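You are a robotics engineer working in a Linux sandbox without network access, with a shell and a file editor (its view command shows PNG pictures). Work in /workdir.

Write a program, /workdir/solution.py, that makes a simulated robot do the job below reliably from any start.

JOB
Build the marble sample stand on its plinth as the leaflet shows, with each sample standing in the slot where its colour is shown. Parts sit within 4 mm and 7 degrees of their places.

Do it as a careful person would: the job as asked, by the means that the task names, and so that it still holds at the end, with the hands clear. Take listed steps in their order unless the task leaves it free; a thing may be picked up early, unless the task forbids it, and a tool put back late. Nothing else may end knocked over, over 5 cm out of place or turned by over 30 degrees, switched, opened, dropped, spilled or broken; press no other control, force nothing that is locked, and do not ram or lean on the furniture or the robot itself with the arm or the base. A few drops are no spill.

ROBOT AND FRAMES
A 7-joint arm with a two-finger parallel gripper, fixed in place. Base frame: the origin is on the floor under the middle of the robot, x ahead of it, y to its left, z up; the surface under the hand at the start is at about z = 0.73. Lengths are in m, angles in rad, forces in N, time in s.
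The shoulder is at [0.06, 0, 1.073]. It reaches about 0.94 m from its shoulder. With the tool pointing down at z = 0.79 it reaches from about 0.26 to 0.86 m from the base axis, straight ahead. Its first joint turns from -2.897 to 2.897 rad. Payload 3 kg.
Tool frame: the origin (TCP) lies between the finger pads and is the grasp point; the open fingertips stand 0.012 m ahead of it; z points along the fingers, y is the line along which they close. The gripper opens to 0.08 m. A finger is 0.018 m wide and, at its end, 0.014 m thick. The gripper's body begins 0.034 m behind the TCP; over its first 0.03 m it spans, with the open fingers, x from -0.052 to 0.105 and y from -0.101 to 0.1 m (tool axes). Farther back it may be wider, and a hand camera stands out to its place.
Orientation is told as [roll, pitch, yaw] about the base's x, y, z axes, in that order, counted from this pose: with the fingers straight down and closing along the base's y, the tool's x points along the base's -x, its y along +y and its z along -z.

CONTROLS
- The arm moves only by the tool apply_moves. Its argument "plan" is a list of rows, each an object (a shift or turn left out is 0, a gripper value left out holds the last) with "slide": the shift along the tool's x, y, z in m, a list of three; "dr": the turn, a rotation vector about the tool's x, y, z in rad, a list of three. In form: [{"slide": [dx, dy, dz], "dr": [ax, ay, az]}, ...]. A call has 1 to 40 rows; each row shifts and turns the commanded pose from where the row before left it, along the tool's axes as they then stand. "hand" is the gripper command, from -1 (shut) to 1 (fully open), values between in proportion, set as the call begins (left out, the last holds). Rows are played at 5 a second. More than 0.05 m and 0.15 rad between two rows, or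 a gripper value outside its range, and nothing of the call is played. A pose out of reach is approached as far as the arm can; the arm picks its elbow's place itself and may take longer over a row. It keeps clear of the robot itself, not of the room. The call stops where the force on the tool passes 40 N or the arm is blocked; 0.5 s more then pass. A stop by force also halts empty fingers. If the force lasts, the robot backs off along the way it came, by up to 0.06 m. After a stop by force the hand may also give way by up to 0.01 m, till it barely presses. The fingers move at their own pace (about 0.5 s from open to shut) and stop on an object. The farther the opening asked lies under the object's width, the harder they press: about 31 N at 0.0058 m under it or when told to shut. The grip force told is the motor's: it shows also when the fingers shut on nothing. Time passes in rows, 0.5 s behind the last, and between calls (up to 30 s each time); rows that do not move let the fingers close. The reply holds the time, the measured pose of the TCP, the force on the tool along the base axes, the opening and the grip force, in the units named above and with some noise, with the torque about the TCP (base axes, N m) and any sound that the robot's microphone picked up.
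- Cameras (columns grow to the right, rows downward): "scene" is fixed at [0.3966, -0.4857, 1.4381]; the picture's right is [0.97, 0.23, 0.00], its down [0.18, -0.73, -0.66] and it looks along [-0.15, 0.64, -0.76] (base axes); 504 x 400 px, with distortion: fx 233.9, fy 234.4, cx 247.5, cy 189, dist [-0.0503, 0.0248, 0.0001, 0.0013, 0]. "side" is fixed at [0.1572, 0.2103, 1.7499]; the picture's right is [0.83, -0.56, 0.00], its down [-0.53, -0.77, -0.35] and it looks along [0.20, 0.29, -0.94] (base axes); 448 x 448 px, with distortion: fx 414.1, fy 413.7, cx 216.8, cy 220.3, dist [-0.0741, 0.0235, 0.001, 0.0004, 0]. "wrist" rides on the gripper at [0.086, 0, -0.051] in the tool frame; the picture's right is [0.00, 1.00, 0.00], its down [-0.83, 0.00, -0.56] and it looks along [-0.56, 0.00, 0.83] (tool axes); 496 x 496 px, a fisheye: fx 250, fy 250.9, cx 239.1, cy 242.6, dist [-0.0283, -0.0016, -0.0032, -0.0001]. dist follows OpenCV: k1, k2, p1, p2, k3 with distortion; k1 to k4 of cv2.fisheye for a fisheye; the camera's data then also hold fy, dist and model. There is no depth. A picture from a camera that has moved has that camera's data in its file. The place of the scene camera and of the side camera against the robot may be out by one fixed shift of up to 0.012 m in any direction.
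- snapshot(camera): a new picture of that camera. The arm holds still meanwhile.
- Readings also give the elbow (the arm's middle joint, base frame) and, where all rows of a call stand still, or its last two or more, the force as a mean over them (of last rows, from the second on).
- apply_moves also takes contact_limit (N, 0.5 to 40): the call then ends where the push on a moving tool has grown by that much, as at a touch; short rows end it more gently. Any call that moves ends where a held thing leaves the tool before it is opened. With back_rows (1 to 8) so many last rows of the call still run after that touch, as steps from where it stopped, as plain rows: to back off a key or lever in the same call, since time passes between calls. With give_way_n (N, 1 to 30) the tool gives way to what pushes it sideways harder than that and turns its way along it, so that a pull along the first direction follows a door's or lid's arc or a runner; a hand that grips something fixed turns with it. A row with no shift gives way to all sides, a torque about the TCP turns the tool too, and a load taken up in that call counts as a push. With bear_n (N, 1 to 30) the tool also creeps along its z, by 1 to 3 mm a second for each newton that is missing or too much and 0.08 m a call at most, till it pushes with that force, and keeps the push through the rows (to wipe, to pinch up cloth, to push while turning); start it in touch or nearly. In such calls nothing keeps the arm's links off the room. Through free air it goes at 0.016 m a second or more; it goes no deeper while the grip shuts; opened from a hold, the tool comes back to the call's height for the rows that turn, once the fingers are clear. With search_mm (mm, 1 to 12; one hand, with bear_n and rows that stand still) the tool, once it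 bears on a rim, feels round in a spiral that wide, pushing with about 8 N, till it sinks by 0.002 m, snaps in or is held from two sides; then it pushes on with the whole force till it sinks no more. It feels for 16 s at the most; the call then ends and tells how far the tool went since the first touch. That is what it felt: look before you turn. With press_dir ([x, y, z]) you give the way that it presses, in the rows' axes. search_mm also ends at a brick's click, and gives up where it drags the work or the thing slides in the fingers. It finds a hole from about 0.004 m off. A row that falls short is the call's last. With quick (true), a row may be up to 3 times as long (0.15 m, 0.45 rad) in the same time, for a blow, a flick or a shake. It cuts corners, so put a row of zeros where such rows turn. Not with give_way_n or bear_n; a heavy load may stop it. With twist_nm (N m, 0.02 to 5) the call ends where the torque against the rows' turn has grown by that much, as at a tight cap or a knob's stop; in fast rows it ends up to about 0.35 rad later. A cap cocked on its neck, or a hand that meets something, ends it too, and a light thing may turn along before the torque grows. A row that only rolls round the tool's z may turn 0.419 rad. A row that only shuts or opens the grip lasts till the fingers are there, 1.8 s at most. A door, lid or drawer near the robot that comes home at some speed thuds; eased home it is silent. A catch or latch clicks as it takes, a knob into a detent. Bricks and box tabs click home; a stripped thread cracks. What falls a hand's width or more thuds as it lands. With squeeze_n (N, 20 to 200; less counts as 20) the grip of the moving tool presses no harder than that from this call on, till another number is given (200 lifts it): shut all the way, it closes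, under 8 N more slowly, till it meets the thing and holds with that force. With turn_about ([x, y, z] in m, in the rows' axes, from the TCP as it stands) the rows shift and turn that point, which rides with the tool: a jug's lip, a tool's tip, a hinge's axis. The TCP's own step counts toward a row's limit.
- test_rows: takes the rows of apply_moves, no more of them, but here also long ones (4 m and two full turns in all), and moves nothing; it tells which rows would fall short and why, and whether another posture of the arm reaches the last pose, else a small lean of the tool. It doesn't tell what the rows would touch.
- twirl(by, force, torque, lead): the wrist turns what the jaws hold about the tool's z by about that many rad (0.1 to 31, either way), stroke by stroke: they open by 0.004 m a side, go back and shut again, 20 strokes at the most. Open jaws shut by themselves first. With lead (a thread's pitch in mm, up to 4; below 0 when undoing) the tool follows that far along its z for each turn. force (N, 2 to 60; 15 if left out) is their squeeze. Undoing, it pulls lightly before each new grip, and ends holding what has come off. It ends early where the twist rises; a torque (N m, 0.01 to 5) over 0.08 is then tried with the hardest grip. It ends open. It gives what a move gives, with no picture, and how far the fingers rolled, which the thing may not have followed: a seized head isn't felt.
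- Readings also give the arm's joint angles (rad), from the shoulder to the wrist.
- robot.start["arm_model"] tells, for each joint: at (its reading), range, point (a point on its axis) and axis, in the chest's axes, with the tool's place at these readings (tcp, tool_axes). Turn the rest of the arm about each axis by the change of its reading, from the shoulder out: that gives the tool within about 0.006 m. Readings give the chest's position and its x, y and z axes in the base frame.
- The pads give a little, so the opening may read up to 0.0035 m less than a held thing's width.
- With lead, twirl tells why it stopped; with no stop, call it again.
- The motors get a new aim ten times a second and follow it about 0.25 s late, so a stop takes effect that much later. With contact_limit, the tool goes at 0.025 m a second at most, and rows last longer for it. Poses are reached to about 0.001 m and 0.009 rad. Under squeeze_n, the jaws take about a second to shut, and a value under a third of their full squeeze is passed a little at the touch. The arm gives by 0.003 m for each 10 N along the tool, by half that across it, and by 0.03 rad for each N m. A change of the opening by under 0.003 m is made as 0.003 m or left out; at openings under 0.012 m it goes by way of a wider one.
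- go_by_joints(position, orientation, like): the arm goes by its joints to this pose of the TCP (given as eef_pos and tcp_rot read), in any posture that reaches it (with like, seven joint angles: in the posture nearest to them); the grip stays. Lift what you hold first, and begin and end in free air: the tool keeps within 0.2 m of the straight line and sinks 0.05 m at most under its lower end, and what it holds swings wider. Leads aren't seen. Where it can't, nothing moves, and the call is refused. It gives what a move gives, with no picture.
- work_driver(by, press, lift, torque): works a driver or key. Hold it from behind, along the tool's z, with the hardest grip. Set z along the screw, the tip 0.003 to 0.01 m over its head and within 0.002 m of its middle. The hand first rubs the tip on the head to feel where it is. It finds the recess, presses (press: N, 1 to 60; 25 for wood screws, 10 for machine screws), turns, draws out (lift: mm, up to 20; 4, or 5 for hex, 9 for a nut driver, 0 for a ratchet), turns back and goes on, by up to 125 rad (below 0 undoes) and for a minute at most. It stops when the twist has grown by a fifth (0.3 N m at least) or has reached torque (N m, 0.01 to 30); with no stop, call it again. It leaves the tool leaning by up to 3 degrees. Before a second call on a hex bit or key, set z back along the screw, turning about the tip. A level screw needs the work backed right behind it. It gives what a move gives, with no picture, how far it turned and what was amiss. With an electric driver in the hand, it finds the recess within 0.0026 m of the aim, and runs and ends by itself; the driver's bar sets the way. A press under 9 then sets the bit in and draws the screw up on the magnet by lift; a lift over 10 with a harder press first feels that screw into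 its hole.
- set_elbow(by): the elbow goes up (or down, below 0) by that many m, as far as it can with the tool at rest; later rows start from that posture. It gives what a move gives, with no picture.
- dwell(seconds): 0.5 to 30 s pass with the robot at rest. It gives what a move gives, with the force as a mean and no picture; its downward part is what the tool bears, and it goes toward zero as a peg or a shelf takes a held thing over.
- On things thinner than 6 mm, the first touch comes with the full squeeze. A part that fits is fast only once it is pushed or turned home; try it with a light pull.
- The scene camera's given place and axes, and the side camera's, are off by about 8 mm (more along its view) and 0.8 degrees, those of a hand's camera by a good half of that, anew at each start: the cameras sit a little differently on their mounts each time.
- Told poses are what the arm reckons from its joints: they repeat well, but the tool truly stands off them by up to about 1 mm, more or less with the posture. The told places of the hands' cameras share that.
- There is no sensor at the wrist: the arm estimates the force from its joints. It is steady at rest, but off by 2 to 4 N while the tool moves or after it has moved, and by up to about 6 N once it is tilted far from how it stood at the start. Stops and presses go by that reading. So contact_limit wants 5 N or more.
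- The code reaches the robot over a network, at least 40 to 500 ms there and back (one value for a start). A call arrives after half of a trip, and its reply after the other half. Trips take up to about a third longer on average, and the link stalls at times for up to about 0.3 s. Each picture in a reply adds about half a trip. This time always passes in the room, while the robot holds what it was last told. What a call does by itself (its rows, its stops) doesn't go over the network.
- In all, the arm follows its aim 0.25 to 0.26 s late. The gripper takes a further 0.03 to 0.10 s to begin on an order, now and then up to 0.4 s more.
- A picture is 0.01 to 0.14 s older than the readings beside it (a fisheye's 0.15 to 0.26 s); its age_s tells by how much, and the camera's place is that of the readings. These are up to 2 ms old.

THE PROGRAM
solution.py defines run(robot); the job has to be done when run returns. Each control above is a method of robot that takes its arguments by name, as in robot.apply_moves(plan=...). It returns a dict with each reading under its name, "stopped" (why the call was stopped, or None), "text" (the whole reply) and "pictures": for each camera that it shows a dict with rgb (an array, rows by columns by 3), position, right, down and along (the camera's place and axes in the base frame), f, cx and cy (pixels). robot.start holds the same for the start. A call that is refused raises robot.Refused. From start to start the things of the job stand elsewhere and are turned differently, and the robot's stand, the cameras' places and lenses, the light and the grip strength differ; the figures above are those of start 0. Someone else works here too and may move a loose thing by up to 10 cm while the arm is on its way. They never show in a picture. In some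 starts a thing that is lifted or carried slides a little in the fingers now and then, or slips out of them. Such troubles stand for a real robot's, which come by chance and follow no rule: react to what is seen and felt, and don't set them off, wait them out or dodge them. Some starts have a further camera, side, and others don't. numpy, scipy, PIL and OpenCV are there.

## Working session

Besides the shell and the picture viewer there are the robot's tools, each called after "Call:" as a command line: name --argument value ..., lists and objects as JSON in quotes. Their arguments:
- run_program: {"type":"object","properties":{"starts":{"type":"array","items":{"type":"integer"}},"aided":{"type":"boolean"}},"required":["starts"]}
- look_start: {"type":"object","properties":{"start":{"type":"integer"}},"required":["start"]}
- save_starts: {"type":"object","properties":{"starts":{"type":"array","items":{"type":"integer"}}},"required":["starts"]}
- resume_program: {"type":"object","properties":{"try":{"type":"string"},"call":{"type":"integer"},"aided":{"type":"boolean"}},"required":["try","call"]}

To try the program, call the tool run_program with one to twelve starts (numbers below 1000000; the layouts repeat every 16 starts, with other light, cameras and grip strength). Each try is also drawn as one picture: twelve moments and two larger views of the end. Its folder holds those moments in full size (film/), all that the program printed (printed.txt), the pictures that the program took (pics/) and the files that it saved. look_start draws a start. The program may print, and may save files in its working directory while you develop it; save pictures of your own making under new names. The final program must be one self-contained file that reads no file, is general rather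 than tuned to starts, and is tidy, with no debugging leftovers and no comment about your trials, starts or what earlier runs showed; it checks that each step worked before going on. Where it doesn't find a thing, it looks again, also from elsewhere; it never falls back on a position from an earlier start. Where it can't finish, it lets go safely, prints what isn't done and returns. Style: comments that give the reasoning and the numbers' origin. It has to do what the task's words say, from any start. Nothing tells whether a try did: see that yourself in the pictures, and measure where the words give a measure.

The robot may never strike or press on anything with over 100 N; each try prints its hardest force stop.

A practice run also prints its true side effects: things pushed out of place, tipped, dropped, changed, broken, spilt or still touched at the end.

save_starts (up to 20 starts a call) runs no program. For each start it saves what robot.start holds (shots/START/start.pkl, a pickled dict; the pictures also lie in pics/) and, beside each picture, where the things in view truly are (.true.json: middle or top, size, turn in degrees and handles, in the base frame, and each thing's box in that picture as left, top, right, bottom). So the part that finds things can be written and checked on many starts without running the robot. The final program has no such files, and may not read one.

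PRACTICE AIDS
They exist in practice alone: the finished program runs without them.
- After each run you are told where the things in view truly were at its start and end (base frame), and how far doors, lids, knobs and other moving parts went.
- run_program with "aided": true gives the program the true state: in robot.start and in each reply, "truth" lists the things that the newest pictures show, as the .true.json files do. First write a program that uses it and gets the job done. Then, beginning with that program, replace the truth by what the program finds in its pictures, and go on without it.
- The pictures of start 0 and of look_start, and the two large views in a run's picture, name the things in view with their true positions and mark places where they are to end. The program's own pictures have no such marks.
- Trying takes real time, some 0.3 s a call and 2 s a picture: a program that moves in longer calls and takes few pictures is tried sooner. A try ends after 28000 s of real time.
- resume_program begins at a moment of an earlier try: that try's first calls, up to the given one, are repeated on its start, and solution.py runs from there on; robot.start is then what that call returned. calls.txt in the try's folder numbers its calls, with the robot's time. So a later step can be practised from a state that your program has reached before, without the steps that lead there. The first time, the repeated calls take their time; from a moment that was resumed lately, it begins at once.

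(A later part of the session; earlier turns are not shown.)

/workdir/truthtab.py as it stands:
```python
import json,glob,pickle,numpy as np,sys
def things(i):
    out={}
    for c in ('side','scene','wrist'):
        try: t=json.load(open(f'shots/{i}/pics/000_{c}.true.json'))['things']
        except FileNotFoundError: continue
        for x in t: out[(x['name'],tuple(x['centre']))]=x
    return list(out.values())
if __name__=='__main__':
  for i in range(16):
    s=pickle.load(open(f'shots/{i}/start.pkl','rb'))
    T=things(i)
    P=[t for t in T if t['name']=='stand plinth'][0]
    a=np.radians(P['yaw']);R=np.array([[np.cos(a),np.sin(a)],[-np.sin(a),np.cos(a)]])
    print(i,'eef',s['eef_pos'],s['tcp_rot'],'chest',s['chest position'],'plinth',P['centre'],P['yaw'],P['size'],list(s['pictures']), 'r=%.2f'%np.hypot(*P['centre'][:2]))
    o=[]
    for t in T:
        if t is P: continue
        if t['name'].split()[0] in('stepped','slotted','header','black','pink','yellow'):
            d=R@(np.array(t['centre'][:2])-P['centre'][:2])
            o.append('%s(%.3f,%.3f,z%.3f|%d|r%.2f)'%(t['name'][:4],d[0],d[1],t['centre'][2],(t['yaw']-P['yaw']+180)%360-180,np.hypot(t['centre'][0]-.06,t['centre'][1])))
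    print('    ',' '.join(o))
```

```bash
cd /workdir; cat shots/1/pics/000_side.true.json; echo; for i in 2 3 4 5 6 7; do python3 -c "
import truthtab
print(sorted(set(t['name'] for t in truthtab.things($i))))"; done
```

```text
{"time_s": 0.0, "things": [{"name": "stepped cheek", "centre": [0.727, -0.338, 0.823], "size": [0.012, 0.112, 0.174], "yaw": -104.0, "tilt": 0, "foot_top_z": [0.736, 0.91], "box": [318, 194, 362, 246]}, {"name": "stepped cheek", "centre": [0.711, -0.402, 0.823], "size": [0.012, 0.112, 0.174], "yaw": -104.0, "tilt": 0, "foot_top_z": [0.736, 0.91], "box": [337, 209, 384, 261]}, {"name": "slotted rail", "centre": [0.421, -0.282, 0.742], "size": [0.24, 0.028, 0.024], "yaw": 169.0, "tilt": 0, "foot_top_z": [0.73, 0.754], "box": [236, 279, 299, 356]}, {"name": "slotted rail", "centre": [0.605, -0.364, 0.742], "size": [0.24, 0.028, 0.024], "yaw": -91.0, "tilt": 0, "foot_top_z": [0.73, 0.754], "box": [282, 247, 365, 298]}, {"name": "header sign", "centre": [0.625, 0.187, 0.759], "size": [0.24, 0.006, 0.046], "yaw": -97.0, "tilt": 0, "foot_top_z": [0.736, 0.782], "box": [126, 156, 191, 204]}, {"name": "black marble sample", "centre": [0.511, 0.201, 0.761], "size": [0.05, 0.012, 0.05], "yaw": -97.0, "tilt": 0, "foot_top_z": [0.736, 0.786], "box": [124, 200, 142, 217]}, {"name": "yellow marble sample", "centre": [0.556, 0.113, 0.761], "size": [0.05, 0.012, 0.05], "yaw": -97.0, "tilt": 0, "foot_top_z": [0.736, 0.786], "box": [159, 200, 175, 218]}, {"name": "green marble sample", "centre": [0.576, 0.275, 0.761], "size": [0.05, 0.012, 0.05], "yaw": -97.0, "tilt": 0, "foot_top_z": [0.736, 0.786], "box": [116, 171, 134, 189]}, {"name": "red marble sample", "centre": [0.566, 0.194, 0.761], "size": [0.05, 0.012, 0.05], "yaw": -97.0, "tilt": 0, "foot_top_z": [0.736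, 0.786], "box": [137, 186, 155, 203]}, {"name": "white marble sample", "centre": [0.447, 0.127, 0.761], "size": [0.05, 0.012, 0.05], "yaw": -97.0, "tilt": 0, "foot_top_z": [0.736, 0.786], "box": [134, 229, 152, 247]}, {"name": "blue marble sample", "centre": [0.457, 0.208, 0.761], "size": [0.05, 0.012, 0.05], "yaw": -97.0, "tilt": 0, "foot_top_z": [0.736, 0.786], "box": [112, 213, 130, 231]}, {"name": "brown marble sample", "centre": [0.501, 0.12, 0.761], "size": [0.05, 0.012, 0.05], "yaw": -97.0, "tilt": 0, "foot_top_z": [0.736, 0.786], "box": [147, 214, 164, 232]}, {"name": "pink marble sample", "centre": [0.467, 0.289, 0.761], "size": [0.05, 0.012, 0.05], "yaw": -97.0, "tilt": 0, "foot_top_z": [0.736, 0.786], "box": [91, 199, 110, 216]}, {"name": "grey marble sample", "centre": [0.522, 0.282, 0.761], "size": [0.05, 0.012, 0.05], "yaw": -97.0, "tilt": 0, "foot_top_z": [0.736, 0.786], "box": [104, 185, 122, 202]}, {"name": "white marble tile", "centre": [0.532, 0.417, 0.737], "size": [0.057, 0.027, 0.015], "yaw": -94.0, "tilt": 0, "foot_top_z": [0.73, 0.745], "box": [72, 168, 91, 184]}, {"name": "sample holder", "centre": [0.541, 0.197, 0.739], "size": [0.26, 0.21, 0.018], "yaw": -97.0, "tilt": 0, "foot_top_z": [0.73, 0.748], "box": [86, 156, 197, 256]}]}
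['black marble sample', 'blue marble sample', 'brown marble sample', 'green marble sample', 'grey marble sample', 'header sign', 'pink marble sample', 'red marble sample', 'slotted rail', 'stand plinth', 'stepped cheek', 'white marble sample', 'yellow marble sample']
['black marble sample', 'blue marble sample', 'brown marble sample', 'green marble sample', 'grey marble sample', 'header sign', 'pink marble sample', 'red marble sample', 'sample holder', 'slotted rail', 'stepped cheek', 'white marble sample', 'white marble tile', 'yellow marble sample']
['black marble sample', 'blue marble sample', 'brown marble sample', 'green marble sample', 'grey marble sample', 'header sign', 'pink marble sample', 'red marble sample', 'sample holder', 'slotted rail', 'stand plinth', 'stepped cheek', 'white marble sample', 'yellow marble sample']
['black marble sample', 'blue marble sample', 'brown marble sample', 'cheek holder', 'green marble sample', 'grey marble sample', 'header sign', 'pink marble sample', 'red marble sample', 'slotted rail', 'stand plinth', 'stepped cheek', 'white marble sample', 'yellow marble sample']
['black marble sample', 'blue marble sample', 'brown marble sample', 'green marble sample', 'grey marble sample', 'header sign', 'pink marble sample', 'red marble sample', 'slotted rail', 'stand plinth', 'stepped cheek', 'white marble sample', 'yellow marble sample']
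['black marble sample', 'blue marble sample', 'brown marble sample', 'green marble sample', 'grey marble sample', 'header sign', 'pink marble sample', 'red marble sample', 'sample holder', 'slotted rail', 'stepped cheek', 'white marble sample', 'white marble tile', 'yellow marble sample']
```

```bash
cd /workdir; cat > truthtab.py <<'E'
import json,glob,pickle,numpy as np,sys
def things(i):
    out={}
    for c in ('side','scene','wrist'):
        try: t=json.load(open(f'shots/{i}/pics/000_{c}.true.json'))['things']
        except FileNotFoundError: continue
        for x in t: out[(x['name'],tuple(x['centre']))]=x
    return list(out.values())
if __name__=='__main__':
  for i in range(16):
    s=pickle.load(open(f'shots/{i}/start.pkl','rb'))
    T=things(i)
    P=[t for t in T if t['name']=='stand plinth']
    print(i,'eef',s['eef_pos'],s['tcp_rot'],'chest',s['chest position'],list(s['pictures']))
    o=[]
    for t in T:
        if t['name'].split()[0] in('stepped','slotted','header','black','pink','stand','sample','cheek'):
            d=t['centre']
            o.append('%s(%.3f,%.3f,z%.3f|%d|r%.2f)'%(t['name'][:4],d[0],d[1],t['centre'][2],t['yaw'],np.hypot(t['centre'][0]-.06,t['centre'][1]))+(str(t['size']) if t['name']=='cheek holder' else ''))
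    print('    ',' '.join(o))
E
python3 truthtab.py
```

```text
0 eef [0.2033, 0.3475, 1.0627] [0.0, -0.001, 0.0] chest [-0.0001, -0.0001, 1.0729] ['scene', 'wrist', 'side']
     step(0.668,0.485,z0.823|-49|r0.78) step(0.712,0.436,z0.823|-49|r0.78) slot(0.465,0.214,z0.742|-176|r0.46) slot(0.603,0.313,z0.742|-61|r0.63) head(0.233,0.802,z0.759|-54|r0.82) blac(0.141,0.734,z0.761|-54|r0.74) pink(0.048,0.767,z0.761|-54|r0.77) stan(0.423,0.564,z0.741|-45|r0.67)
1 eef [0.3774, 0.3126, 1.0293] [0.002, 0.002, -0.002] chest [0.0001, -0.0001, 1.0729] ['scene', 'wrist', 'side']
     step(0.727,-0.338,z0.823|-104|r0.75) step(0.711,-0.402,z0.823|-104|r0.77) slot(0.421,-0.282,z0.742|169|r0.46) slot(0.605,-0.364,z0.742|-91|r0.66) head(0.625,0.187,z0.759|-97|r0.60) blac(0.511,0.201,z0.761|-97|r0.49) pink(0.467,0.289,z0.761|-97|r0.50) samp(0.541,0.197,z0.739|-97|r0.52)
2 eef [0.4049, -0.1535, 1.0714] [0.0, 0.0, 0.0] chest [0.0, 0.0, 1.073] ['scene', 'wrist', 'side']
     step(0.857,-0.198,z0.823|-117|r0.82) step(0.827,-0.257,z0.823|-117|r0.81) slot(0.417,-0.071,z0.742|59|r0.36) slot(0.659,-0.316,z0.742|-121|r0.68) head(0.754,0.243,z0.759|-95|r0.74) blac(0.640,0.253,z0.761|-95|r0.63) pink(0.592,0.339,z0.761|-95|r0.63) stan(0.648,-0.050,z0.741|-90|r0.59)
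3 eef [0.1852, 0.5227, 1.0265] [0.0, 0.0, 0.0] chest [0.0001, -0.0, 1.0731] ['scene', 'wrist', 'side']
     step(0.762,0.419,z0.823|-52|r0.82) step(0.803,0.368,z0.823|-52|r0.83) slot(0.513,0.164,z0.742|134|r0.48) slot(0.709,0.221,z0.742|-59|r0.69) head(0.404,0.745,z0.759|-48|r0.82) blac(0.319,0.667,z0.761|-48|r0.72) pink(0.224,0.691,z0.761|-48|r0.71) samp(0.342,0.688,z0.739|-48|r0.74)
4 eef [0.5089, 0.0866, 1.0151] [0.0, 0.0, 0.0] chest [-0.0001, 0.0001, 1.0732] ['scene', 'wrist', 'side']
     step(0.761,-0.191,z0.823|-94|r0.73) step(0.756,-0.257,z0.823|-94|r0.74) slot(0.513,-0.162,z0.742|2|r0.48) slot(0.512,-0.351,z0.742|1|r0.57) head(0.744,0.289,z0.759|-104|r0.74) blac(0.633,0.317,z0.761|-104|r0.65) pink(0.599,0.410,z0.761|-104|r0.68) stan(0.648,0.000,z0.741|-90|r0.59) samp(0.662,0.310,z0.739|-104|r0.68)
5 eef [0.4792, -0.1235, 1.0488] [0.0, 0.0, 0.002] chest [-0.0, -0.0, 1.073] ['scene', 'wrist', 'side']
     step(0.744,-0.223,z0.823|-77|r0.72) step(0.759,-0.287,z0.823|-77|r0.76) slot(0.564,-0.319,z0.742|-63|r0.60) slot(0.369,-0.050,z0.742|73|r0.31) head(0.647,0.289,z0.759|-97|r0.65) blac(0.533,0.303,z0.761|-97|r0.56) pink(0.488,0.391,z0.761|-97|r0.58) stan(0.648,0.000,z0.741|-90|r0.59) chee(0.751,-0.255,z0.742|-77|r0.74)[0.12, 0.14, 0.024]
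6 eef [0.4062, 0.2648, 1.064] [0.0, 0.0, 0.0] chest [-0.0001, 0.0, 1.0729] ['scene', 'wrist', 'side']
     step(0.695,0.362,z0.823|-53|r0.73) step(0.735,0.310,z0.823|-53|r0.74) slot(0.527,0.160,z0.742|62|r0.49) slot(0.788,0.259,z0.742|45|r0.77) head(0.370,0.740,z0.759|-48|r0.80) blac(0.285,0.662,z0.761|-48|r0.70) pink(0.189,0.686,z0.761|-48|r0.70) stan(0.529,0.458,z0.741|-45|r0.66)
7 eef [0.0702, 0.5321, 1.0792] [0.0, 0.0, 0.0] chest [0.0001, 0.0001, 1.073] ['scene', 'wrist', 'side']
     step(0.733,0.453,z0.823|-49|r0.81) step(0.777,0.403,z0.823|-49|r0.82) slot(0.495,0.212,z0.742|-18|r0.48) slot(0.690,0.274,z0.742|-57|r0.69) head(0.265,0.714,z0.759|-41|r0.74) blac(0.189,0.627,z0.761|-41|r0.64) pink(0.091,0.641,z0.761|-41|r0.64) samp(0.209,0.650,z0.739|-41|r0.67)
8 eef [0.3628, 0.3226, 1.072] [0.002, -0.002, 0.002] chest [-0.0001, -0.0001, 1.0732] ['scene', 'wrist', 'side']
     step(0.812,0.380,z0.823|-48|r0.84) step(0.856,0.331,z0.823|-48|r0.86) slot(0.620,0.171,z0.742|141|r0.59) slot(0.754,0.202,z0.742|-36|r0.72) head(0.412,0.669,z0.759|-48|r0.76) blac(0.327,0.591,z0.761|-48|r0.65) pink(0.231,0.614,z0.761|-48|r0.64) stan(0.600,0.458,z0.741|-45|r0.71) samp(0.349,0.611,z0.739|-48|r0.68)
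9 eef [0.4826, 0.0507, 1.0518] [0.0, 0.0, 0.0] chest [0.0, -0.0, 1.0731] ['scene', 'wrist', 'side']
     step(0.809,-0.176,z0.823|-91|r0.77) step(0.808,-0.242,z0.823|-91|r0.79) slot(0.386,-0.285,z0.742|-44|r0.43) slot(0.625,-0.274,z0.742|-98|r0.63) head(0.704,0.331,z0.759|-85|r0.72) blac(0.590,0.321,z0.761|-85|r0.62) pink(0.528,0.397,z0.761|-85|r0.61) stan(0.648,0.000,z0.741|-90|r0.59) samp(0.620,0.323,z0.739|-85|r0.65)
10 eef [0.4787, 0.1682, 0.9885] [0.0, 0.0, 0.0] chest [0.0002, -0.0001, 1.073] ['scene', 'wrist', 'side']
     step(0.743,0.498,z0.823|-39|r0.85) step(0.794,0.456,z0.823|-39|r0.86) slot(0.596,0.155,z0.742|-36|r0.56) slot(0.718,0.197,z0.742|-24|r0.69) head(0.328,0.622,z0.759|-40|r0.68) blac(0.254,0.534,z0.761|-40|r0.57) pink(0.156,0.545,z0.761|-40|r0.55) stan(0.564,0.423,z0.741|-45|r0.66)
11 eef [0.4693, 0.1115, 1.0004] [0.0, 0.0, 0.0] chest [0.0, 0.0, 1.073] ['scene', 'wrist', 'side']
     step(0.711,-0.099,z0.823|-69|r0.66) step(0.734,-0.161,z0.823|-69|r0.69) slot(0.429,-0.009,z0.742|63|r0.37) slot(0.560,-0.162,z0.742|95|r0.53) head(0.647,0.411,z0.759|-81|r0.72) blac(0.534,0.393,z0.761|-81|r0.62) pink(0.467,0.466,z0.761|-81|r0.62) stan(0.648,0.100,z0.741|-90|r0.60) samp(0.563,0.398,z0.739|-81|r0.64)
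12 eef [0.2452, 0.3656, 1.0423] [0.0, 0.0, 0.0] chest [0.0001, -0.0, 1.0732] ['scene', 'wrist', 'side']
     step(0.642,0.513,z0.823|-63|r0.78) step(0.672,0.455,z0.823|-63|r0.76) slot(0.290,0.353,z0.742|-105|r0.42) slot(0.581,0.317,z0.742|-60|r0.61) head(0.241,0.792,z0.759|-39|r0.81) blac(0.169,0.703,z0.761|-39|r0.71) pink(0.070,0.712,z0.761|-39|r0.71) stan(0.423,0.564,z0.741|-45|r0.67)
13 eef [0.3722, 0.2704, 1.0574] [0.0, 0.0, 0.0] chest [0.0001, 0.0001, 1.0729] ['scene', 'wrist', 'side']
     step(0.717,-0.320,z0.823|-92|r0.73) step(0.714,-0.386,z0.823|-92|r0.76) slot(0.486,-0.117,z0.742|96|r0.44) slot(0.503,-0.380,z0.742|104|r0.58) head(0.717,0.168,z0.759|-114|r0.68) blac(0.611,0.214,z0.761|-114|r0.59) pink(0.594,0.311,z0.761|-114|r0.62)
14 eef [0.1202, 0.5359, 1.017] [0.0, 0.0, 0.002] chest [0.0002, 0.0001, 1.073] ['scene', 'wrist', 'side']
     step(0.776,0.425,z0.823|-47|r0.83) step(0.821,0.377,z0.823|-47|r0.85) slot(0.566,0.067,z0.742|-27|r0.51) slot(0.776,0.192,z0.742|-150|r0.74) head(0.330,0.664,z0.759|-59|r0.72) blac(0.232,0.605,z0.761|-59|r0.63) pink(0.142,0.647,z0.761|-59|r0.65) samp(0.257,0.620,z0.739|-59|r0.65)
15 eef [0.4053, 0.1794, 1.0591] [0.0, 0.0, 0.0] chest [-0.0001, -0.0001, 1.0729] ['scene', 'wrist', 'side']
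     step(0.615,0.441,z0.823|-54|r0.71) step(0.654,0.387,z0.823|-54|r0.71) slot(0.600,0.284,z0.742|-48|r0.61) slot(0.444,0.306,z0.742|155|r0.49) head(0.270,0.831,z0.759|-37|r0.86) blac(0.201,0.739,z0.761|-37|r0.75) pink(0.102,0.745,z0.761|-37|r0.75)
```

Call:
look_start --start 3

```text
time: 0.0
eef_pos: [0.1852, 0.5227, 1.0265]
tcp_rot: [0.0, 0.0, 0.0]
ft_force: [0.0, 0.0, 0.0]
wrist_torque: [0.0, 0.0, 0.0]
grip_width: 0.0802
finger_force: 0.0
joint angles: [1.321, 0.019, 0.014, 2.166, 0.0, 0.956, 1.335]
elbow: [0.0811, 0.0859, 1.387]
chest position: [0.0001, -0.0, 1.0731]
chest axes: [[1.0, 0.0, 0.0], [0.0, 1.0, 0.0], [0.0, 0.0, 1.0]]
pictures: runs/002_start3/pics/000_scene.png, runs/002_start3/pics/000_wrist.png, runs/002_start3/pics/000_side.png
```

View /workdir/runs/002_start3/pics/000_scene.png

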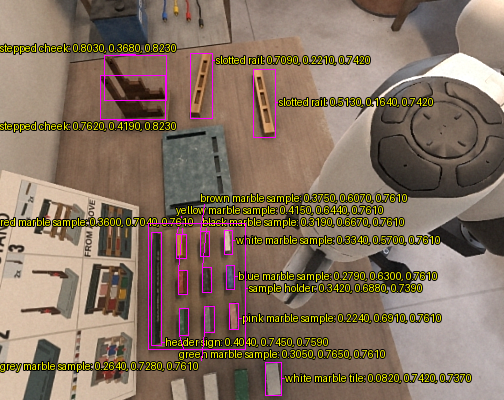

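```bash
cd /workdir; ls -R runs; python3 -c "
import cv2
im=cv2.imread('shots/3/pics/000_scene.png'); print(im.shape); cv2.imwrite('/tmp/a.png',cv2.resize(im[:, :im.shape[1]*6//10],None,fx=3,fy=3,interpolation=cv2.INTER_CUBIC))
import pickle
for i in range(16):
    s=pickle.load(open(f'shots/{i}/start.pkl','rb'))
    p=s['pictures']['wrist']
    print(i,p['rgb'].shape,p['f'],p['fy'],p['cx'],p['cy'],p['dist'],p['model'],(p['position']-s['eef_pos']).round(4),p['along'],p['right'])
"
```

```text
runs:
002_start3

runs/002_start3:
pics

runs/002_start3/pics:
000_scene.json
000_scene.png
000_side.json
000_side.png
000_wrist.json
000_wrist.png
(400, 504, 3)
0 (496, 496, 3) 250.0 250.9 239.1 242.6 [-0.0283 -0.0016 -0.0032 -0.0001] fisheye [-0.0871  0.0004  0.0516] [ 5.625e-01 -3.000e-04 -8.267e-01] [8.e-04 1.e+00 2.e-04]
1 (496, 496, 3) 250.0 250.9 239.1 242.6 [-0.0283 -0.0016 -0.0032 -0.0001] fisheye [-0.0855  0.0004  0.0513] [ 0.5615  0.0017 -0.8274] [9.0e-04 1.0e+00 2.7e-03]
2 (496, 496, 3) 250.0 250.9 239.1 242.6 [-0.0283 -0.0016 -0.0032 -0.0001] fisheye [-0.0856  0.0005  0.051 ] [ 0.5628  0.0014 -0.8266] [-9.e-04  1.e+00  1.e-03]
3 (496, 496, 3) 250.0 250.9 239.1 242.6 [-0.0283 -0.0016 -0.0032 -0.0001] fisheye [-0.0859 -0.0002  0.051 ] [ 5.617e-01  3.000e-04 -8.272e-01] [0.e+00 1.e+00 4.e-04]
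4 (496, 496, 3) 250.0 250.9 239.1 242.6 [-0.0283 -0.0016 -0.0032 -0.0001] fisheye [-0.0854 -0.0003  0.0512] [ 5.604e-01  8.000e-04 -8.282e-01] [-1.4e-03  1.0e+00  1.0e-04]
5 (496, 496, 3) 250.0 250.9 239.1 242.6 [-0.0283 -0.0016 -0.0032 -0.0001] fisheye [-0.0855  0.0005  0.0511] [ 0.5622  0.001  -0.827 ] [-0.0019  1.     -0.    ]
6 (496, 496, 3) 250.0 250.9 239.1 242.6 [-0.0283 -0.0016 -0.0032 -0.0001] fisheye [-0.086   0.001   0.0512] [ 5.621e-01  7.000e-04 -8.271e-01] [0.e+00 1.e+00 9.e-04]
7 (496, 496, 3) 250.0 250.9 239.1 242.6 [-0.0283 -0.0016 -0.0032 -0.0001] fisheye [-0.0867  0.0002  0.0511] [ 5.618e-01  1.000e-04 -8.273e-01] [7.e-04 1.e+00 6.e-04]
8 (496, 496, 3) 250.0 250.9 239.1 242.6 [-0.0283 -0.0016 -0.0032 -0.0001] fisheye [-0.0868  0.0005  0.0508] [ 0.5635  0.0027 -0.8261] [-0.0016  1.      0.0022]
9 (496, 496, 3) 250.0 250.9 239.1 242.6 [-0.0283 -0.0016 -0.0032 -0.0001] fisheye [-0.0864  0.0007  0.051 ] [ 0.5635  0.0009 -0.8261] [3.0e-04 1.0e+00 1.3e-03]
10 (496, 496, 3) 250.0 250.9 239.1 242.6 [-0.0283 -0.0016 -0.0032 -0.0001] fisheye [-0.0865  0.0007  0.0511] [ 0.5622  0.0009 -0.827 ] [7.0e-04 1.0e+00 1.6e-03]
11 (496, 496, 3) 250.0 250.9 239.1 242.6 [-0.0283 -0.0016 -0.0032 -0.0001] fisheye [-0.0867  0.0007  0.051 ] [ 0.5607  0.     -0.8281] [-4.e-04  1.e+00 -2.e-04]
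12 (496, 496, 3) 250.0 250.9 239.1 242.6 [-0.0283 -0.0016 -0.0032 -0.0001] fisheye [-0.0869 -0.0003  0.0512] [ 0.5618  0.0011 -0.8272] [-1.1e-03  1.0e+00  6.0e-04]
13 (496, 496, 3) 250.0 250.9 239.1 242.6 [-0.0283 -0.0016 -0.0032 -0.0001] fisheye [-0.087   0.0004  0.0506] [ 0.5621 -0.0011 -0.8271] [-4.0e-04  1.0e+00 -1.6e-03]
14 (496, 496, 3) 250.0 250.9 239.1 242.6 [-0.0283 -0.0016 -0.0032 -0.0001] fisheye [-0.086  -0.0008  0.0509] [ 0.5621 -0.001  -0.8271] [-0.0018  1.     -0.0023]
15 (496, 496, 3) 250.0 250.9 239.1 242.6 [-0.0283 -0.0016 -0.0032 -0.0001] fisheye [-0.0868  0.0005  0.0514] [ 0.5623  0.0014 -0.827 ] [-1.9e-03  1.0e+00  3.0e-04]
```

View /tmp/a.png

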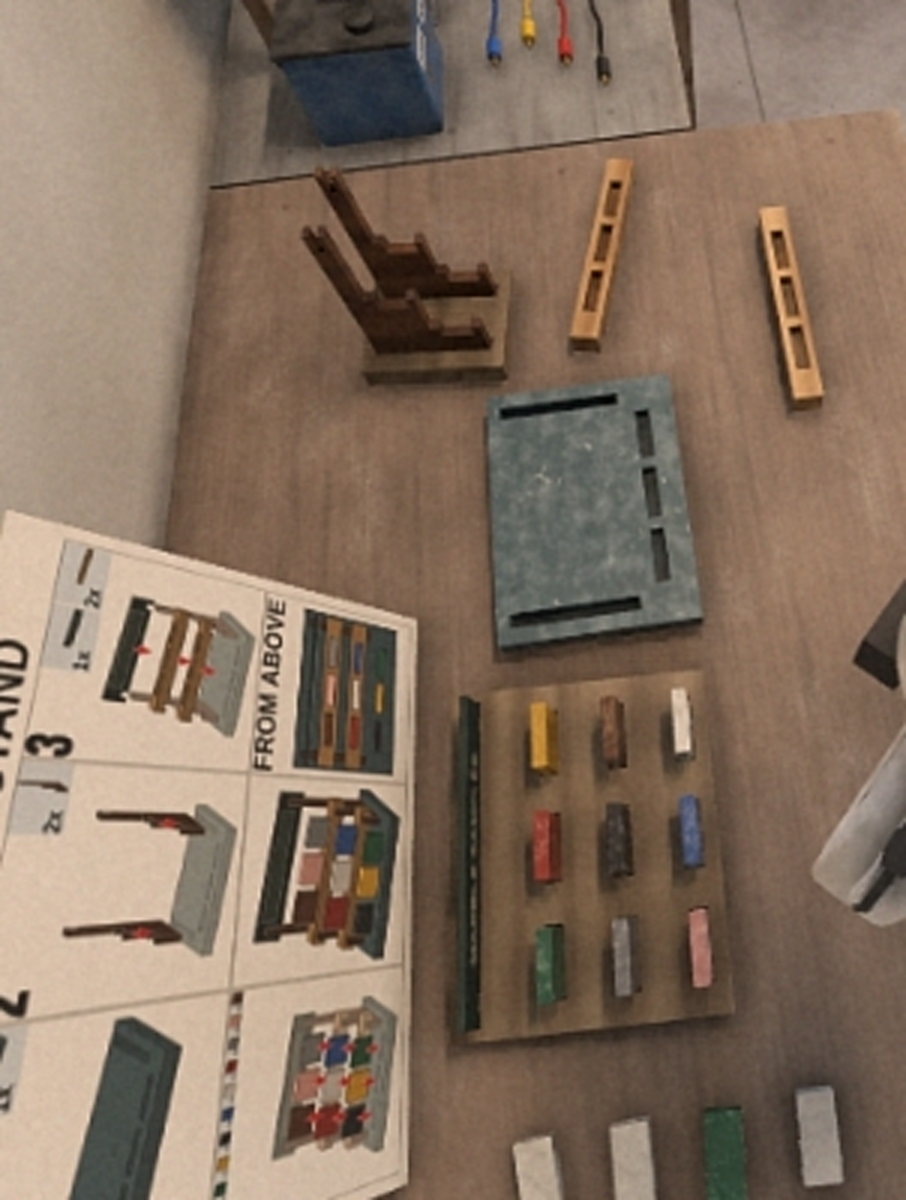

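```bash
mkdir -p /workdir/dev && cd /workdir && cat > dev/base0.py <<'E'
import numpy as np, pickle, time
from scipy.spatial.transform import Rotation as Rot
R0=np.diag([-1.,1,-1])
def rpy2R(r): return Rot.from_euler('xyz',r).as_matrix()@R0
def R2rpy(R): return Rot.from_matrix(R@R0.T).as_euler('xyz')
def Rz(a): return Rot.from_euler('z',a).as_matrix()
def Rx(a): return Rot.from_euler('x',a).as_matrix()
def Ry(a): return Rot.from_euler('y',a).as_matrix()
class Arm:
    def __init__(s,robot):
        s.r=robot; s.last=robot.start; s.log=[]
        s.p=np.array(s.last['eef_pos']); s.R=rpy2R(s.last['tcp_rot'])
    def rows(s,p,R,step=0.045,rstep=0.13):
        d=p-s.p; rv=Rot.from_matrix(s.R.T@R).as_rotvec()
        n=max(1,int(np.ceil(max(np.linalg.norm(d)/step,np.linalg.norm(rv)/rstep))))
        rows=[];Rc=s.R
        for i in range(n):
            rows.append({'slide':(Rc.T@d/n).tolist(),'dr':(rv/n).tolist()})
            Rc=Rc@Rot.from_rotvec(rv/n).as_matrix()
        return rows
    def go(s,p,R,**k):
        rows=s.rows(np.array(p),R)
        while rows:
            s.last=s.r.apply_moves(plan=rows[:40],**k); rows=rows[40:]
        s.p=np.array(p);s.R=R
        e=np.array(s.last['eef_pos'])-s.p; er=Rot.from_matrix(rpy2R(s.last['tcp_rot'])@R.T).as_rotvec()
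        print('go err',(e*1000).round(1),np.degrees(er).round(2),s.last['stopped'],list(s.last['pictures']),s.last['time'],s.last['joint angles'])
        if np.linalg.norm(e)>0.004: s.p=np.array(s.last['eef_pos']); s.R=rpy2R(s.last['tcp_rot'])
    def snap(s,tag):
        r=s.r.snapshot(camera='wrist')
        s.log.append((tag,r)); return r
CAM=np.array([0.086,0,-0.051]); 
E
cat dev/base0.py > solution.py; cat >> solution.py <<'E'
def run(robot):
    A=Arm(robot)
    print(robot.start['truth'] if 'truth' in robot.start else None)
    P=np.array([0.648,0,0.752]); F=Rz(0)   # x = back, y = left
    A.go(A.p+[0,0,0.03],A.R)
    print(A.last['text']); print({k:v for k,v in A.last.items() if k not in('pictures','text','truth')})
    r=A.snap('first'); print(r['text']); print(r.keys())
    def look(tag,target,dist,yaw,elev):
        # camera looks at target from dist, heading yaw, elev degrees below horizontal
        pitch=np.radians(elev-55.8)
        R=Rz(np.radians(yaw))@Ry(pitch)@R0
        al=R@np.array([-0.562,0,0.827])
        p=np.array(target)-dist*al-R@CAM
        print(tag,p.round(3))
        A.go(p,R); A.snap(tag)
    for yaw,el,d in ((0,56,0.22),(0,75,0.2),(0,90,0.2),(50,70,0.2),(-50,70,0.2),(-90,70,0.2),(90,70,0.2),(0,70,0.3)):
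        look('plinth',P+[-0.01,0,0],d,yaw,el)
    look('plinth',P+[-0.06,0,0],0.15,0,80)
    look('plinth',P+[0.0,0.1,0],0.16,0,80)
    look('up',P+[0.0,0.0,0],0.4,0,70)
    S=np.array([0.563,0.31,0.76])
    look('rack',[0.62,0.32,0.76],0.3,0,75)
    look('rack',[0.62,0.32,0.76],0.2,0,80)
    look('rack',[0.62,0.32,0.76],0.2,0,56)
    look('leaf',[0.83,0.25,0.85],0.3,0,40)
    look('leaf',[0.83,0.2,0.83],0.22,0,40)
    look('up',P+[0.0,0.0,0],0.4,0,70)
    C=np.array([0.809,-0.209,0.83])
    look('cheek',C,0.3,0,56)
    look('cheek',C,0.26,-60,50)
    look('cheek',C,0.26,-89,40)
    look('cheek',C+[0,0.03,0],0.22,-89,30)
    look('cheek',C+[0,0.03,0],0.3,-89,70)
    look('up',[0.5,-0.1,0.75],0.4,0,70)
    L=np.array([0.386,-0.285,0.742])
    look('rail',L,0.2,-44,80)
    look('rail',L,0.2,46,56)
    look('rail',L,0.2,-44,56)
    pickle.dump(A.log,open('log.pkl','wb'))
E
```

```text
(no output)
```

Call:
run_program --starts '[9]' --aided true

```text
start 9: the program ran to its end; ended at 92 s after 54 calls; force stops 0; side effects: none; picture: runs/003_start9/film.png
truly, at the start (base frame, m): stepped cheek middle [0.809, -0.176, 0.823], turned -91.0 degrees; stepped cheek middle [0.808, -0.242, 0.823], turned -91.0 degrees; slotted rail middle [0.386, -0.285, 0.742], turned -44.0 degrees; slotted rail middle [0.625, -0.274, 0.742], turned -98.0 degrees; header sign middle [0.704, 0.331, 0.759], turned -85.0 degrees; black marble sample middle [0.59, 0.321, 0.761], turned -85.0 degrees; yellow marble sample middle [0.652, 0.244, 0.761], turned -85.0 degrees; green marble sample middle [0.637, 0.407, 0.761], turned -85.0 degrees; red marble sample middle [0.645, 0.326, 0.761], turned -85.0 degrees; white marble sample middle [0.543, 0.234, 0.761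], turned -85.0 degrees; blue marble sample middle [0.535, 0.316, 0.761], turned -85.0 degrees; brown marble sample middle [0.597, 0.239, 0.761], turned -85.0 degrees; pink marble sample middle [0.528, 0.397, 0.761], turned -85.0 degrees; grey marble sample middle [0.582, 0.402, 0.761], turned -85.0 degrees; stand plinth middle [0.648, 0.0, 0.741], turned -90.0 degrees; sample holder middle [0.62, 0.323, 0.739], turned -85.0 degrees
truly, at the end (base frame, m): stepped cheek middle [0.809, -0.176, 0.823], turned -91.0 degrees; stepped cheek middle [0.808, -0.242, 0.823], turned -91.0 degrees; slotted rail middle [0.386, -0.285, 0.742], turned -44.0 degrees; slotted rail middle [0.625, -0.274, 0.742], turned -98.0 degrees; header sign middle [0.704, 0.331, 0.759], turned -85.0 degrees; black marble sample middle [0.59, 0.321, 0.761], turned -85.0 degrees; yellow marble sample middle [0.652, 0.244, 0.761], turned -85.0 degrees; green marble sample middle [0.637, 0.407, 0.761], turned -85.0 degrees; red marble sample middle [0.645, 0.326, 0.761], turned -85.0 degrees; white marble sample middle [0.543, 0.234, 0.761], turned -85.0 degrees; blue marble sample middle [0.535, 0.316, 0.761], turned -85.0 degrees; brown marble sample middle [0.597, 0.239, 0.761], turned -85.0 degrees; pink marble sample middle [0.528, 0.397, 0.761], turned -85.0 degrees; grey marble sample middle [0.582, 0.402, 0.761], turned -85.0 degrees; black coupler middle [0.586, -0.577, 0.738], turned 0.0 degrees; stand plinth middle [0.648, 0.0, 0.741], turned -90.0 degrees
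8 -0.1] [-0.22 -0.16 -0.06] None [] 30.5 [-0.007, 0.251, 0.007, 1.988, -0.005, 1.147, 0.003]
plinth [0.619 0.    0.818]
go err [-0.3 -0.9  0.4] [ 0.   -0.19  0.17] None [] 33.0 [-0.007, 0.621, 0.007, 1.813, -0.005, 1.124, 0.0]
plinth [0.678 0.1   0.828]
go err [-0.1 -0.1  0.6] [-0.16 -0.08  0.18] None [] 35.3 [0.101, 0.789, 0.054, 1.484, 0.017, 1.286, 0.138]
up [0.582 0.    1.057]
go err [ 0.4 -0.  -0.5] [-0.11  0.07  0.31] None [] 39.1 [-0.002, 0.084, 0.002, 1.96, -0.002, 1.346, -0.003]
rack [0.607 0.32  0.973]
go err [-0.  -2.2  0.5] [ 0.   -0.12  0.11] None [] 43.2 [0.316, 0.536, 0.204, 1.538, 0.056, 1.37, 0.489]
rack [0.643 0.32  0.875]
go err [-0.2 -0.5  1.2] [ 0.1  -0.08  0.18] None [] 46.4 [0.319, 0.829, 0.187, 1.3, 0.049, 1.398, 0.452]
rack [0.594 0.32  0.874]
go err [-0.5 -1.   0.1] [ 0.11  0.09 -0.12] None [] 49.0 [0.41, 0.482, 0.134, 1.941, -0.089, 0.728, 0.599]
leaf [0.697 0.25  1.017]
go err [-1.2 -0.7  0.4] [-0.11 -0.01  0.14] None [] 52.5 [0.342, 0.337, 0.052, 1.833, -0.183, 0.724, 0.508]
leaf [0.758 0.2   0.946]
go err [-0.3  0.  -0.5] [-0.11 -0.01  0.14] None [] 55.0 [0.258, 0.553, 0.033, 1.695, -0.161, 0.635, 0.398]
up [0.582 0.    1.057]
go err [-0.2 -0.2  0. ] [-0.11 -0.28 -0.09] None [] 58.2 [0.003, 0.079, -0.002, 1.967, -0.002, 1.337, 0.002]
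cheek [ 0.727 -0.209  1.027]
go err [ 0.5 -0.9  0.2] [0.   0.09 0.  ] None [] 61.5 [-0.218, 0.515, -0.11, 1.456, 0.058, 1.18, -0.337]
cheek [ 0.771 -0.143  0.987]
go err [ 0.4 -0.5 -0. ] [0.11 0.06 0.07] None [] 65.1 [0.024, 0.609, -0.267, 1.45, 0.089, 1.035, 0.81]
cheek [ 0.807 -0.107  0.971]
go err [ 0.5 -1.   0.6] [-0.19  0.22  0.24] None [] 68.5 [0.19, 0.791, -0.408, 1.23, 0.01, 1.133, 1.442]
cheek [ 0.807 -0.088  0.932]
go err [-0.3 -2.2  0.3] [ 0.07  0.1  -0.14] None [] 70.7 [0.302, 0.848, -0.48, 1.292, -0.11, 1.045, 1.583]
cheek [ 0.808 -0.147  1.041]
go err [ 1.1 -0.3 -0. ] [-0.28 -0.01  0.48] None [] 73.6 [-0.169, 0.904, -0.192, 0.771, 0.38, 1.557, 1.227]
up [ 0.434 -0.1    1.055]
go err [ 0.3 -2.5  0.3] [0.11 0.01 0.37] None [] 77.9 [-0.084, -0.325, -0.147, 2.417, -0.105, 1.29, -0.183]
rail [ 0.402 -0.301  0.857]
go err [ 0.9 -2.7  0.8] [-0.01 -0.02  0.28] None [] 81.2 [-0.354, 0.33, -0.377, 2.218, 0.152, 1.044, -0.08]
rail [ 0.368 -0.304  0.856]
go err [ 1.2 -1.8  0.9] [-0.14  0.14  0.18] None [] 86.4 [-0.513, 0.099, -0.257, 2.618, 0.045, 0.428, -1.614]
rail [ 0.367 -0.267  0.856]
go err [ 1.2 -2.1  0.7] [-0.27  0.14  0.23] None [] 90.9 [-0.37, 0.044, -0.34, 2.697, 0.023, 0.405, 0.033]
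```

```bash
cd /workdir; ls runs/003_start9 runs/003_start9/pics | head -50; head -c 5000 runs/003_start9/printed.txt | tail -c 2500; grep -n "time:" -A14 runs/003_start9/printed.txt | head -60 | cut -c1-400; head -8 runs/003_start9/calls.txt | cut -c1-300
```

```text
runs/003_start9:
calls.txt
film
film.png
log.pkl
pics
printed.txt
solution.py

runs/003_start9/pics:
000_scene.json
000_scene.png
000_side.json
000_side.png
000_wrist.json
000_wrist.png
002_wrist.json
002_wrist.png
004_wrist.json
004_wrist.png
007_wrist.json
007_wrist.png
009_wrist.json
009_wrist.png
012_wrist.json
012_wrist.png
014_wrist.json
014_wrist.png
017_wrist.json
017_wrist.png
020_wrist.json
020_wrist.png
022_wrist.json
022_wrist.png
025_wrist.json
025_wrist.png
027_wrist.json
027_wrist.png
030_wrist.json
030_wrist.png
032_wrist.json
032_wrist.png
035_wrist.json
035_wrist.png
037_wrist.json
037_wrist.png
040_wrist.json
040_wrist.png
042_wrist.json
042_wrist.png
t: [0.0, 0.0, 0.0]
ft_force: [-0.3, -0.6, -1.1]
wrist_torque: [0.19, -0.05, 0.0]
grip_width: 0.08
finger_force: 0.0
joint angles: [0.098, -0.379, 0.019, 2.442, 0.009, 1.079, 0.112]
elbow: [0.0198, -0.0019, 1.397]
joints allow a turn about the tool's z of: [2.094, -4.538]
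chest position: [0.0, -0.0, 1.0731]
chest axes: [[1.0, 0.0, 0.0], [0.0, 1.0, 0.0], [0.0, 0.0, 1.0]]
{'stopped': None, 'time': 1.0, 'eef_pos': [0.4822, 0.0507, 1.0814], 'tcp_rot': [0.0, 0.0, 0.0], 'ft_force': [-0.3, -0.6, -1.1], 'wrist_torque': [0.19, -0.05, 0.0], 'grip_width': 0.08, 'finger_force': 0.0, 'joint angles': [0.098, -0.379, 0.019, 2.442, 0.009, 1.079, 0.112], 'elbow': [0.0198, -0.0019, 1.397], "joints allow a turn about the tool's z of": [2.094, -4.538], 'chest position': [0.0, -0.0, 1.0731], 'chest axes': [[1.0, 0.0, 0.0], [0.0, 1.0, 0.0], [0.0, 0.0, 1.0]]}
taken
dict_keys(['stopped', 'text', 'taken', 'truth', 'pictures'])
plinth [0.601 0.    0.883]
go err [ 0.1 -0.4  0.5] [ 0.   -0.09  0.  ] None [] 3.9 [0.037, 0.269, -0.037, 2.253, 0.017, 0.621, -0.014]
plinth [0.651 0.    0.869]
go err [ 0.3 -0.4 -0.5] [ 0.05 -0.01  0.04] None [] 6.4 [0.028, 0.567, -0.033, 1.758, 0.021, 1.152, -0.016]
plinth [0.68  0.    0.861]
go err [ 0.4 -0.2 -0.1] [-0.24 -0.11  0.16] None [] 8.7 [0.023, 0.867, -0.031, 1.258, 0.016, 1.611, -0.01]
plinth [0.64  0.002 0.869]
go err [ 0.3 -0.4  0.2] [-0.08 -0.08 -0.01] None [] 12.0 [-0.007, 0.454, 0.056, 1.967, -0.265, 0.908, -0.644]
plinth [ 0.64  -0.002  0.869]
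go err [ 0.2 -1.  -0.1] [ 0.09  0.08 -0.02] None [] 16.6 [0.033, 0.457, -0.087, 1.963, 0.279, 0.915, 0.634]
plinth [ 0.638 -0.002  0.869]
go err [ 0.6 -0.6 -0.2] [ 0.01 -0.11  0.07] None [] 19.5 [0.093, 0.401, -0.145, 2.089, 0.469, 0.721, 1.162]
plinth [0.638 0.002 0.869]
go err [-0.2 -0.5 -0.4] [-0.18  0.22  0.13] None [] 26.1 [-0.068, 0.4, 0.119, 2.089, -0.459, 0.723, -1.175]
plinth [0.606 0.    0.963]
go err [-0.4 -0.8 -0.1] [-0.22 -0.16 -0.06] None [] 30.5 [-0.007, 0.251, 0.007, 1.988, -0.005, 1.147, 0.003]
plinth [0.619 0.    0.818]
go err [-0.3 -0.9  0.4] [ 0.   -0.19  0.17] None [] 33.0 [-0.007, 0.621, 0.007, 1.813, -0.005, 1.124, 0.0]
plinth [0.678 0.1   0.828]
go err [-0.1 -0.1  0.6] [-0.16 -0.08  0.18] None [] 35.3 [0.101, 0.789, 0.054, 1.484, 0.017, 1.286, 0.138]
up [0.582 0.    1.057]
go err [ 0.4 -0.  -0.5] [-0.11  0.07  0.31] None [] 39.1 [-0.002, 0.084, 0.002, 1.96, -0.002, 1.346, -0.003]
rack [0.607 0.32  0.973]
go err [-0.  -2.2  0.5] [ 0.   -0.12  0.11] None [] 43.2 [0.316, 0.536, 3:time: 1.0
4-eef_pos: [0.4822, 0.0507, 1.0814]
5-tcp_rot: [0.0, 0.0, 0.0]
6-ft_force: [-0.3, -0.6, -1.1]
7-wrist_torque: [0.19, -0.05, 0.0]
8-grip_width: 0.08
9-finger_force: 0.0
10-joint angles: [0.098, -0.379, 0.019, 2.442, 0.009, 1.079, 0.112]
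11-elbow: [0.0198, -0.0019, 1.397]
12-joints allow a turn about the tool's z of: [2.094, -4.538]
13-chest position: [0.0, -0.0, 1.0731]
14-chest axes: [[1.0, 0.0, 0.0], [0.0, 1.0, 0.0], [0.0, 0.0, 1.0]]
15-{'stopped': None, 'time': 1.0, 'eef_pos': [0.4822, 0.0507, 1.0814], 'tcp_rot': [0.0, 0.0, 0.0], 'ft_force': [-0.3, -0.6, -1.1], 'wrist_torque': [0.19, -0.05, 0.0], 'grip_width': 0.08, 'finger_force': 0.0, 'joint angles': [0.098, -0.379, 0.019, 2.442, 0.009, 1.079, 0.112], 'elbow': [0.0198, -0.0019, 1.397], "joints allow a turn about the tool's z of": [2.094, -4.538], 'chest position': [0.0, -0.
16-taken
17-dict_keys(['stopped', 'text', 'taken', 'truth', 'pictures'])
1 1.0 s apply_moves
2 1.5 s snapshot
3 3.9 s apply_moves
4 4.5 s snapshot
5 6.4 s apply_moves
6 6.9 s snapshot
7 8.7 s apply_moves
8 9.2 s snapshot
```

```bash
cd /workdir; cat > dev/view.py <<'E'
import pickle,cv2,numpy as np
def load(run):
    return pickle.load(open(f'/workdir/runs/{run}/log.pkl','rb'))
def mosaic(ims,cols,path,sc=1,rot=True):
    ims=[cv2.resize(np.ascontiguousarray(i[::-1,::-1] if rot else i),None,fx=sc,fy=sc,interpolation=cv2.INTER_CUBIC) for i in ims]
    while len(ims)%cols: ims.append(np.zeros_like(ims[0]))
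    cv2.imwrite(path,np.vstack([np.hstack(ims[r:r+cols]) for r in range(0,len(ims),cols)])[:,:,::-1])
E
cd dev; python3 -c "
from view import *
L=load('003_start9')
print([(i,t) for i,(t,r) in enumerate(L)])
I=[r['pictures']['wrist']['rgb'] for t,r in L]
mosaic([I[i] for i in (2,3,9,10)],2,'/tmp/a.png',1.6)
mosaic([I[i] for i in (15,16)],2,'/tmp/b.png',2)
mosaic([I[i] for i in (18,19,20,21)],2,'/tmp/c.png',1.8)
mosaic([I[i] for i in (13,14,24,25)],2,'/tmp/d.png',1.6)
"
```

```text
[(0, 'first'), (1, 'plinth'), (2, 'plinth'), (3, 'plinth'), (4, 'plinth'), (5, 'plinth'), (6, 'plinth'), (7, 'plinth'), (8, 'plinth'), (9, 'plinth'), (10, 'plinth'), (11, 'up'), (12, 'rack'), (13, 'rack'), (14, 'rack'), (15, 'leaf'), (16, 'leaf'), (17, 'up'), (18, 'cheek'), (19, 'cheek'), (20, 'cheek'), (21, 'cheek'), (22, 'cheek'), (23, 'up'), (24, 'rail'), (25, 'rail'), (26, 'rail')]
```

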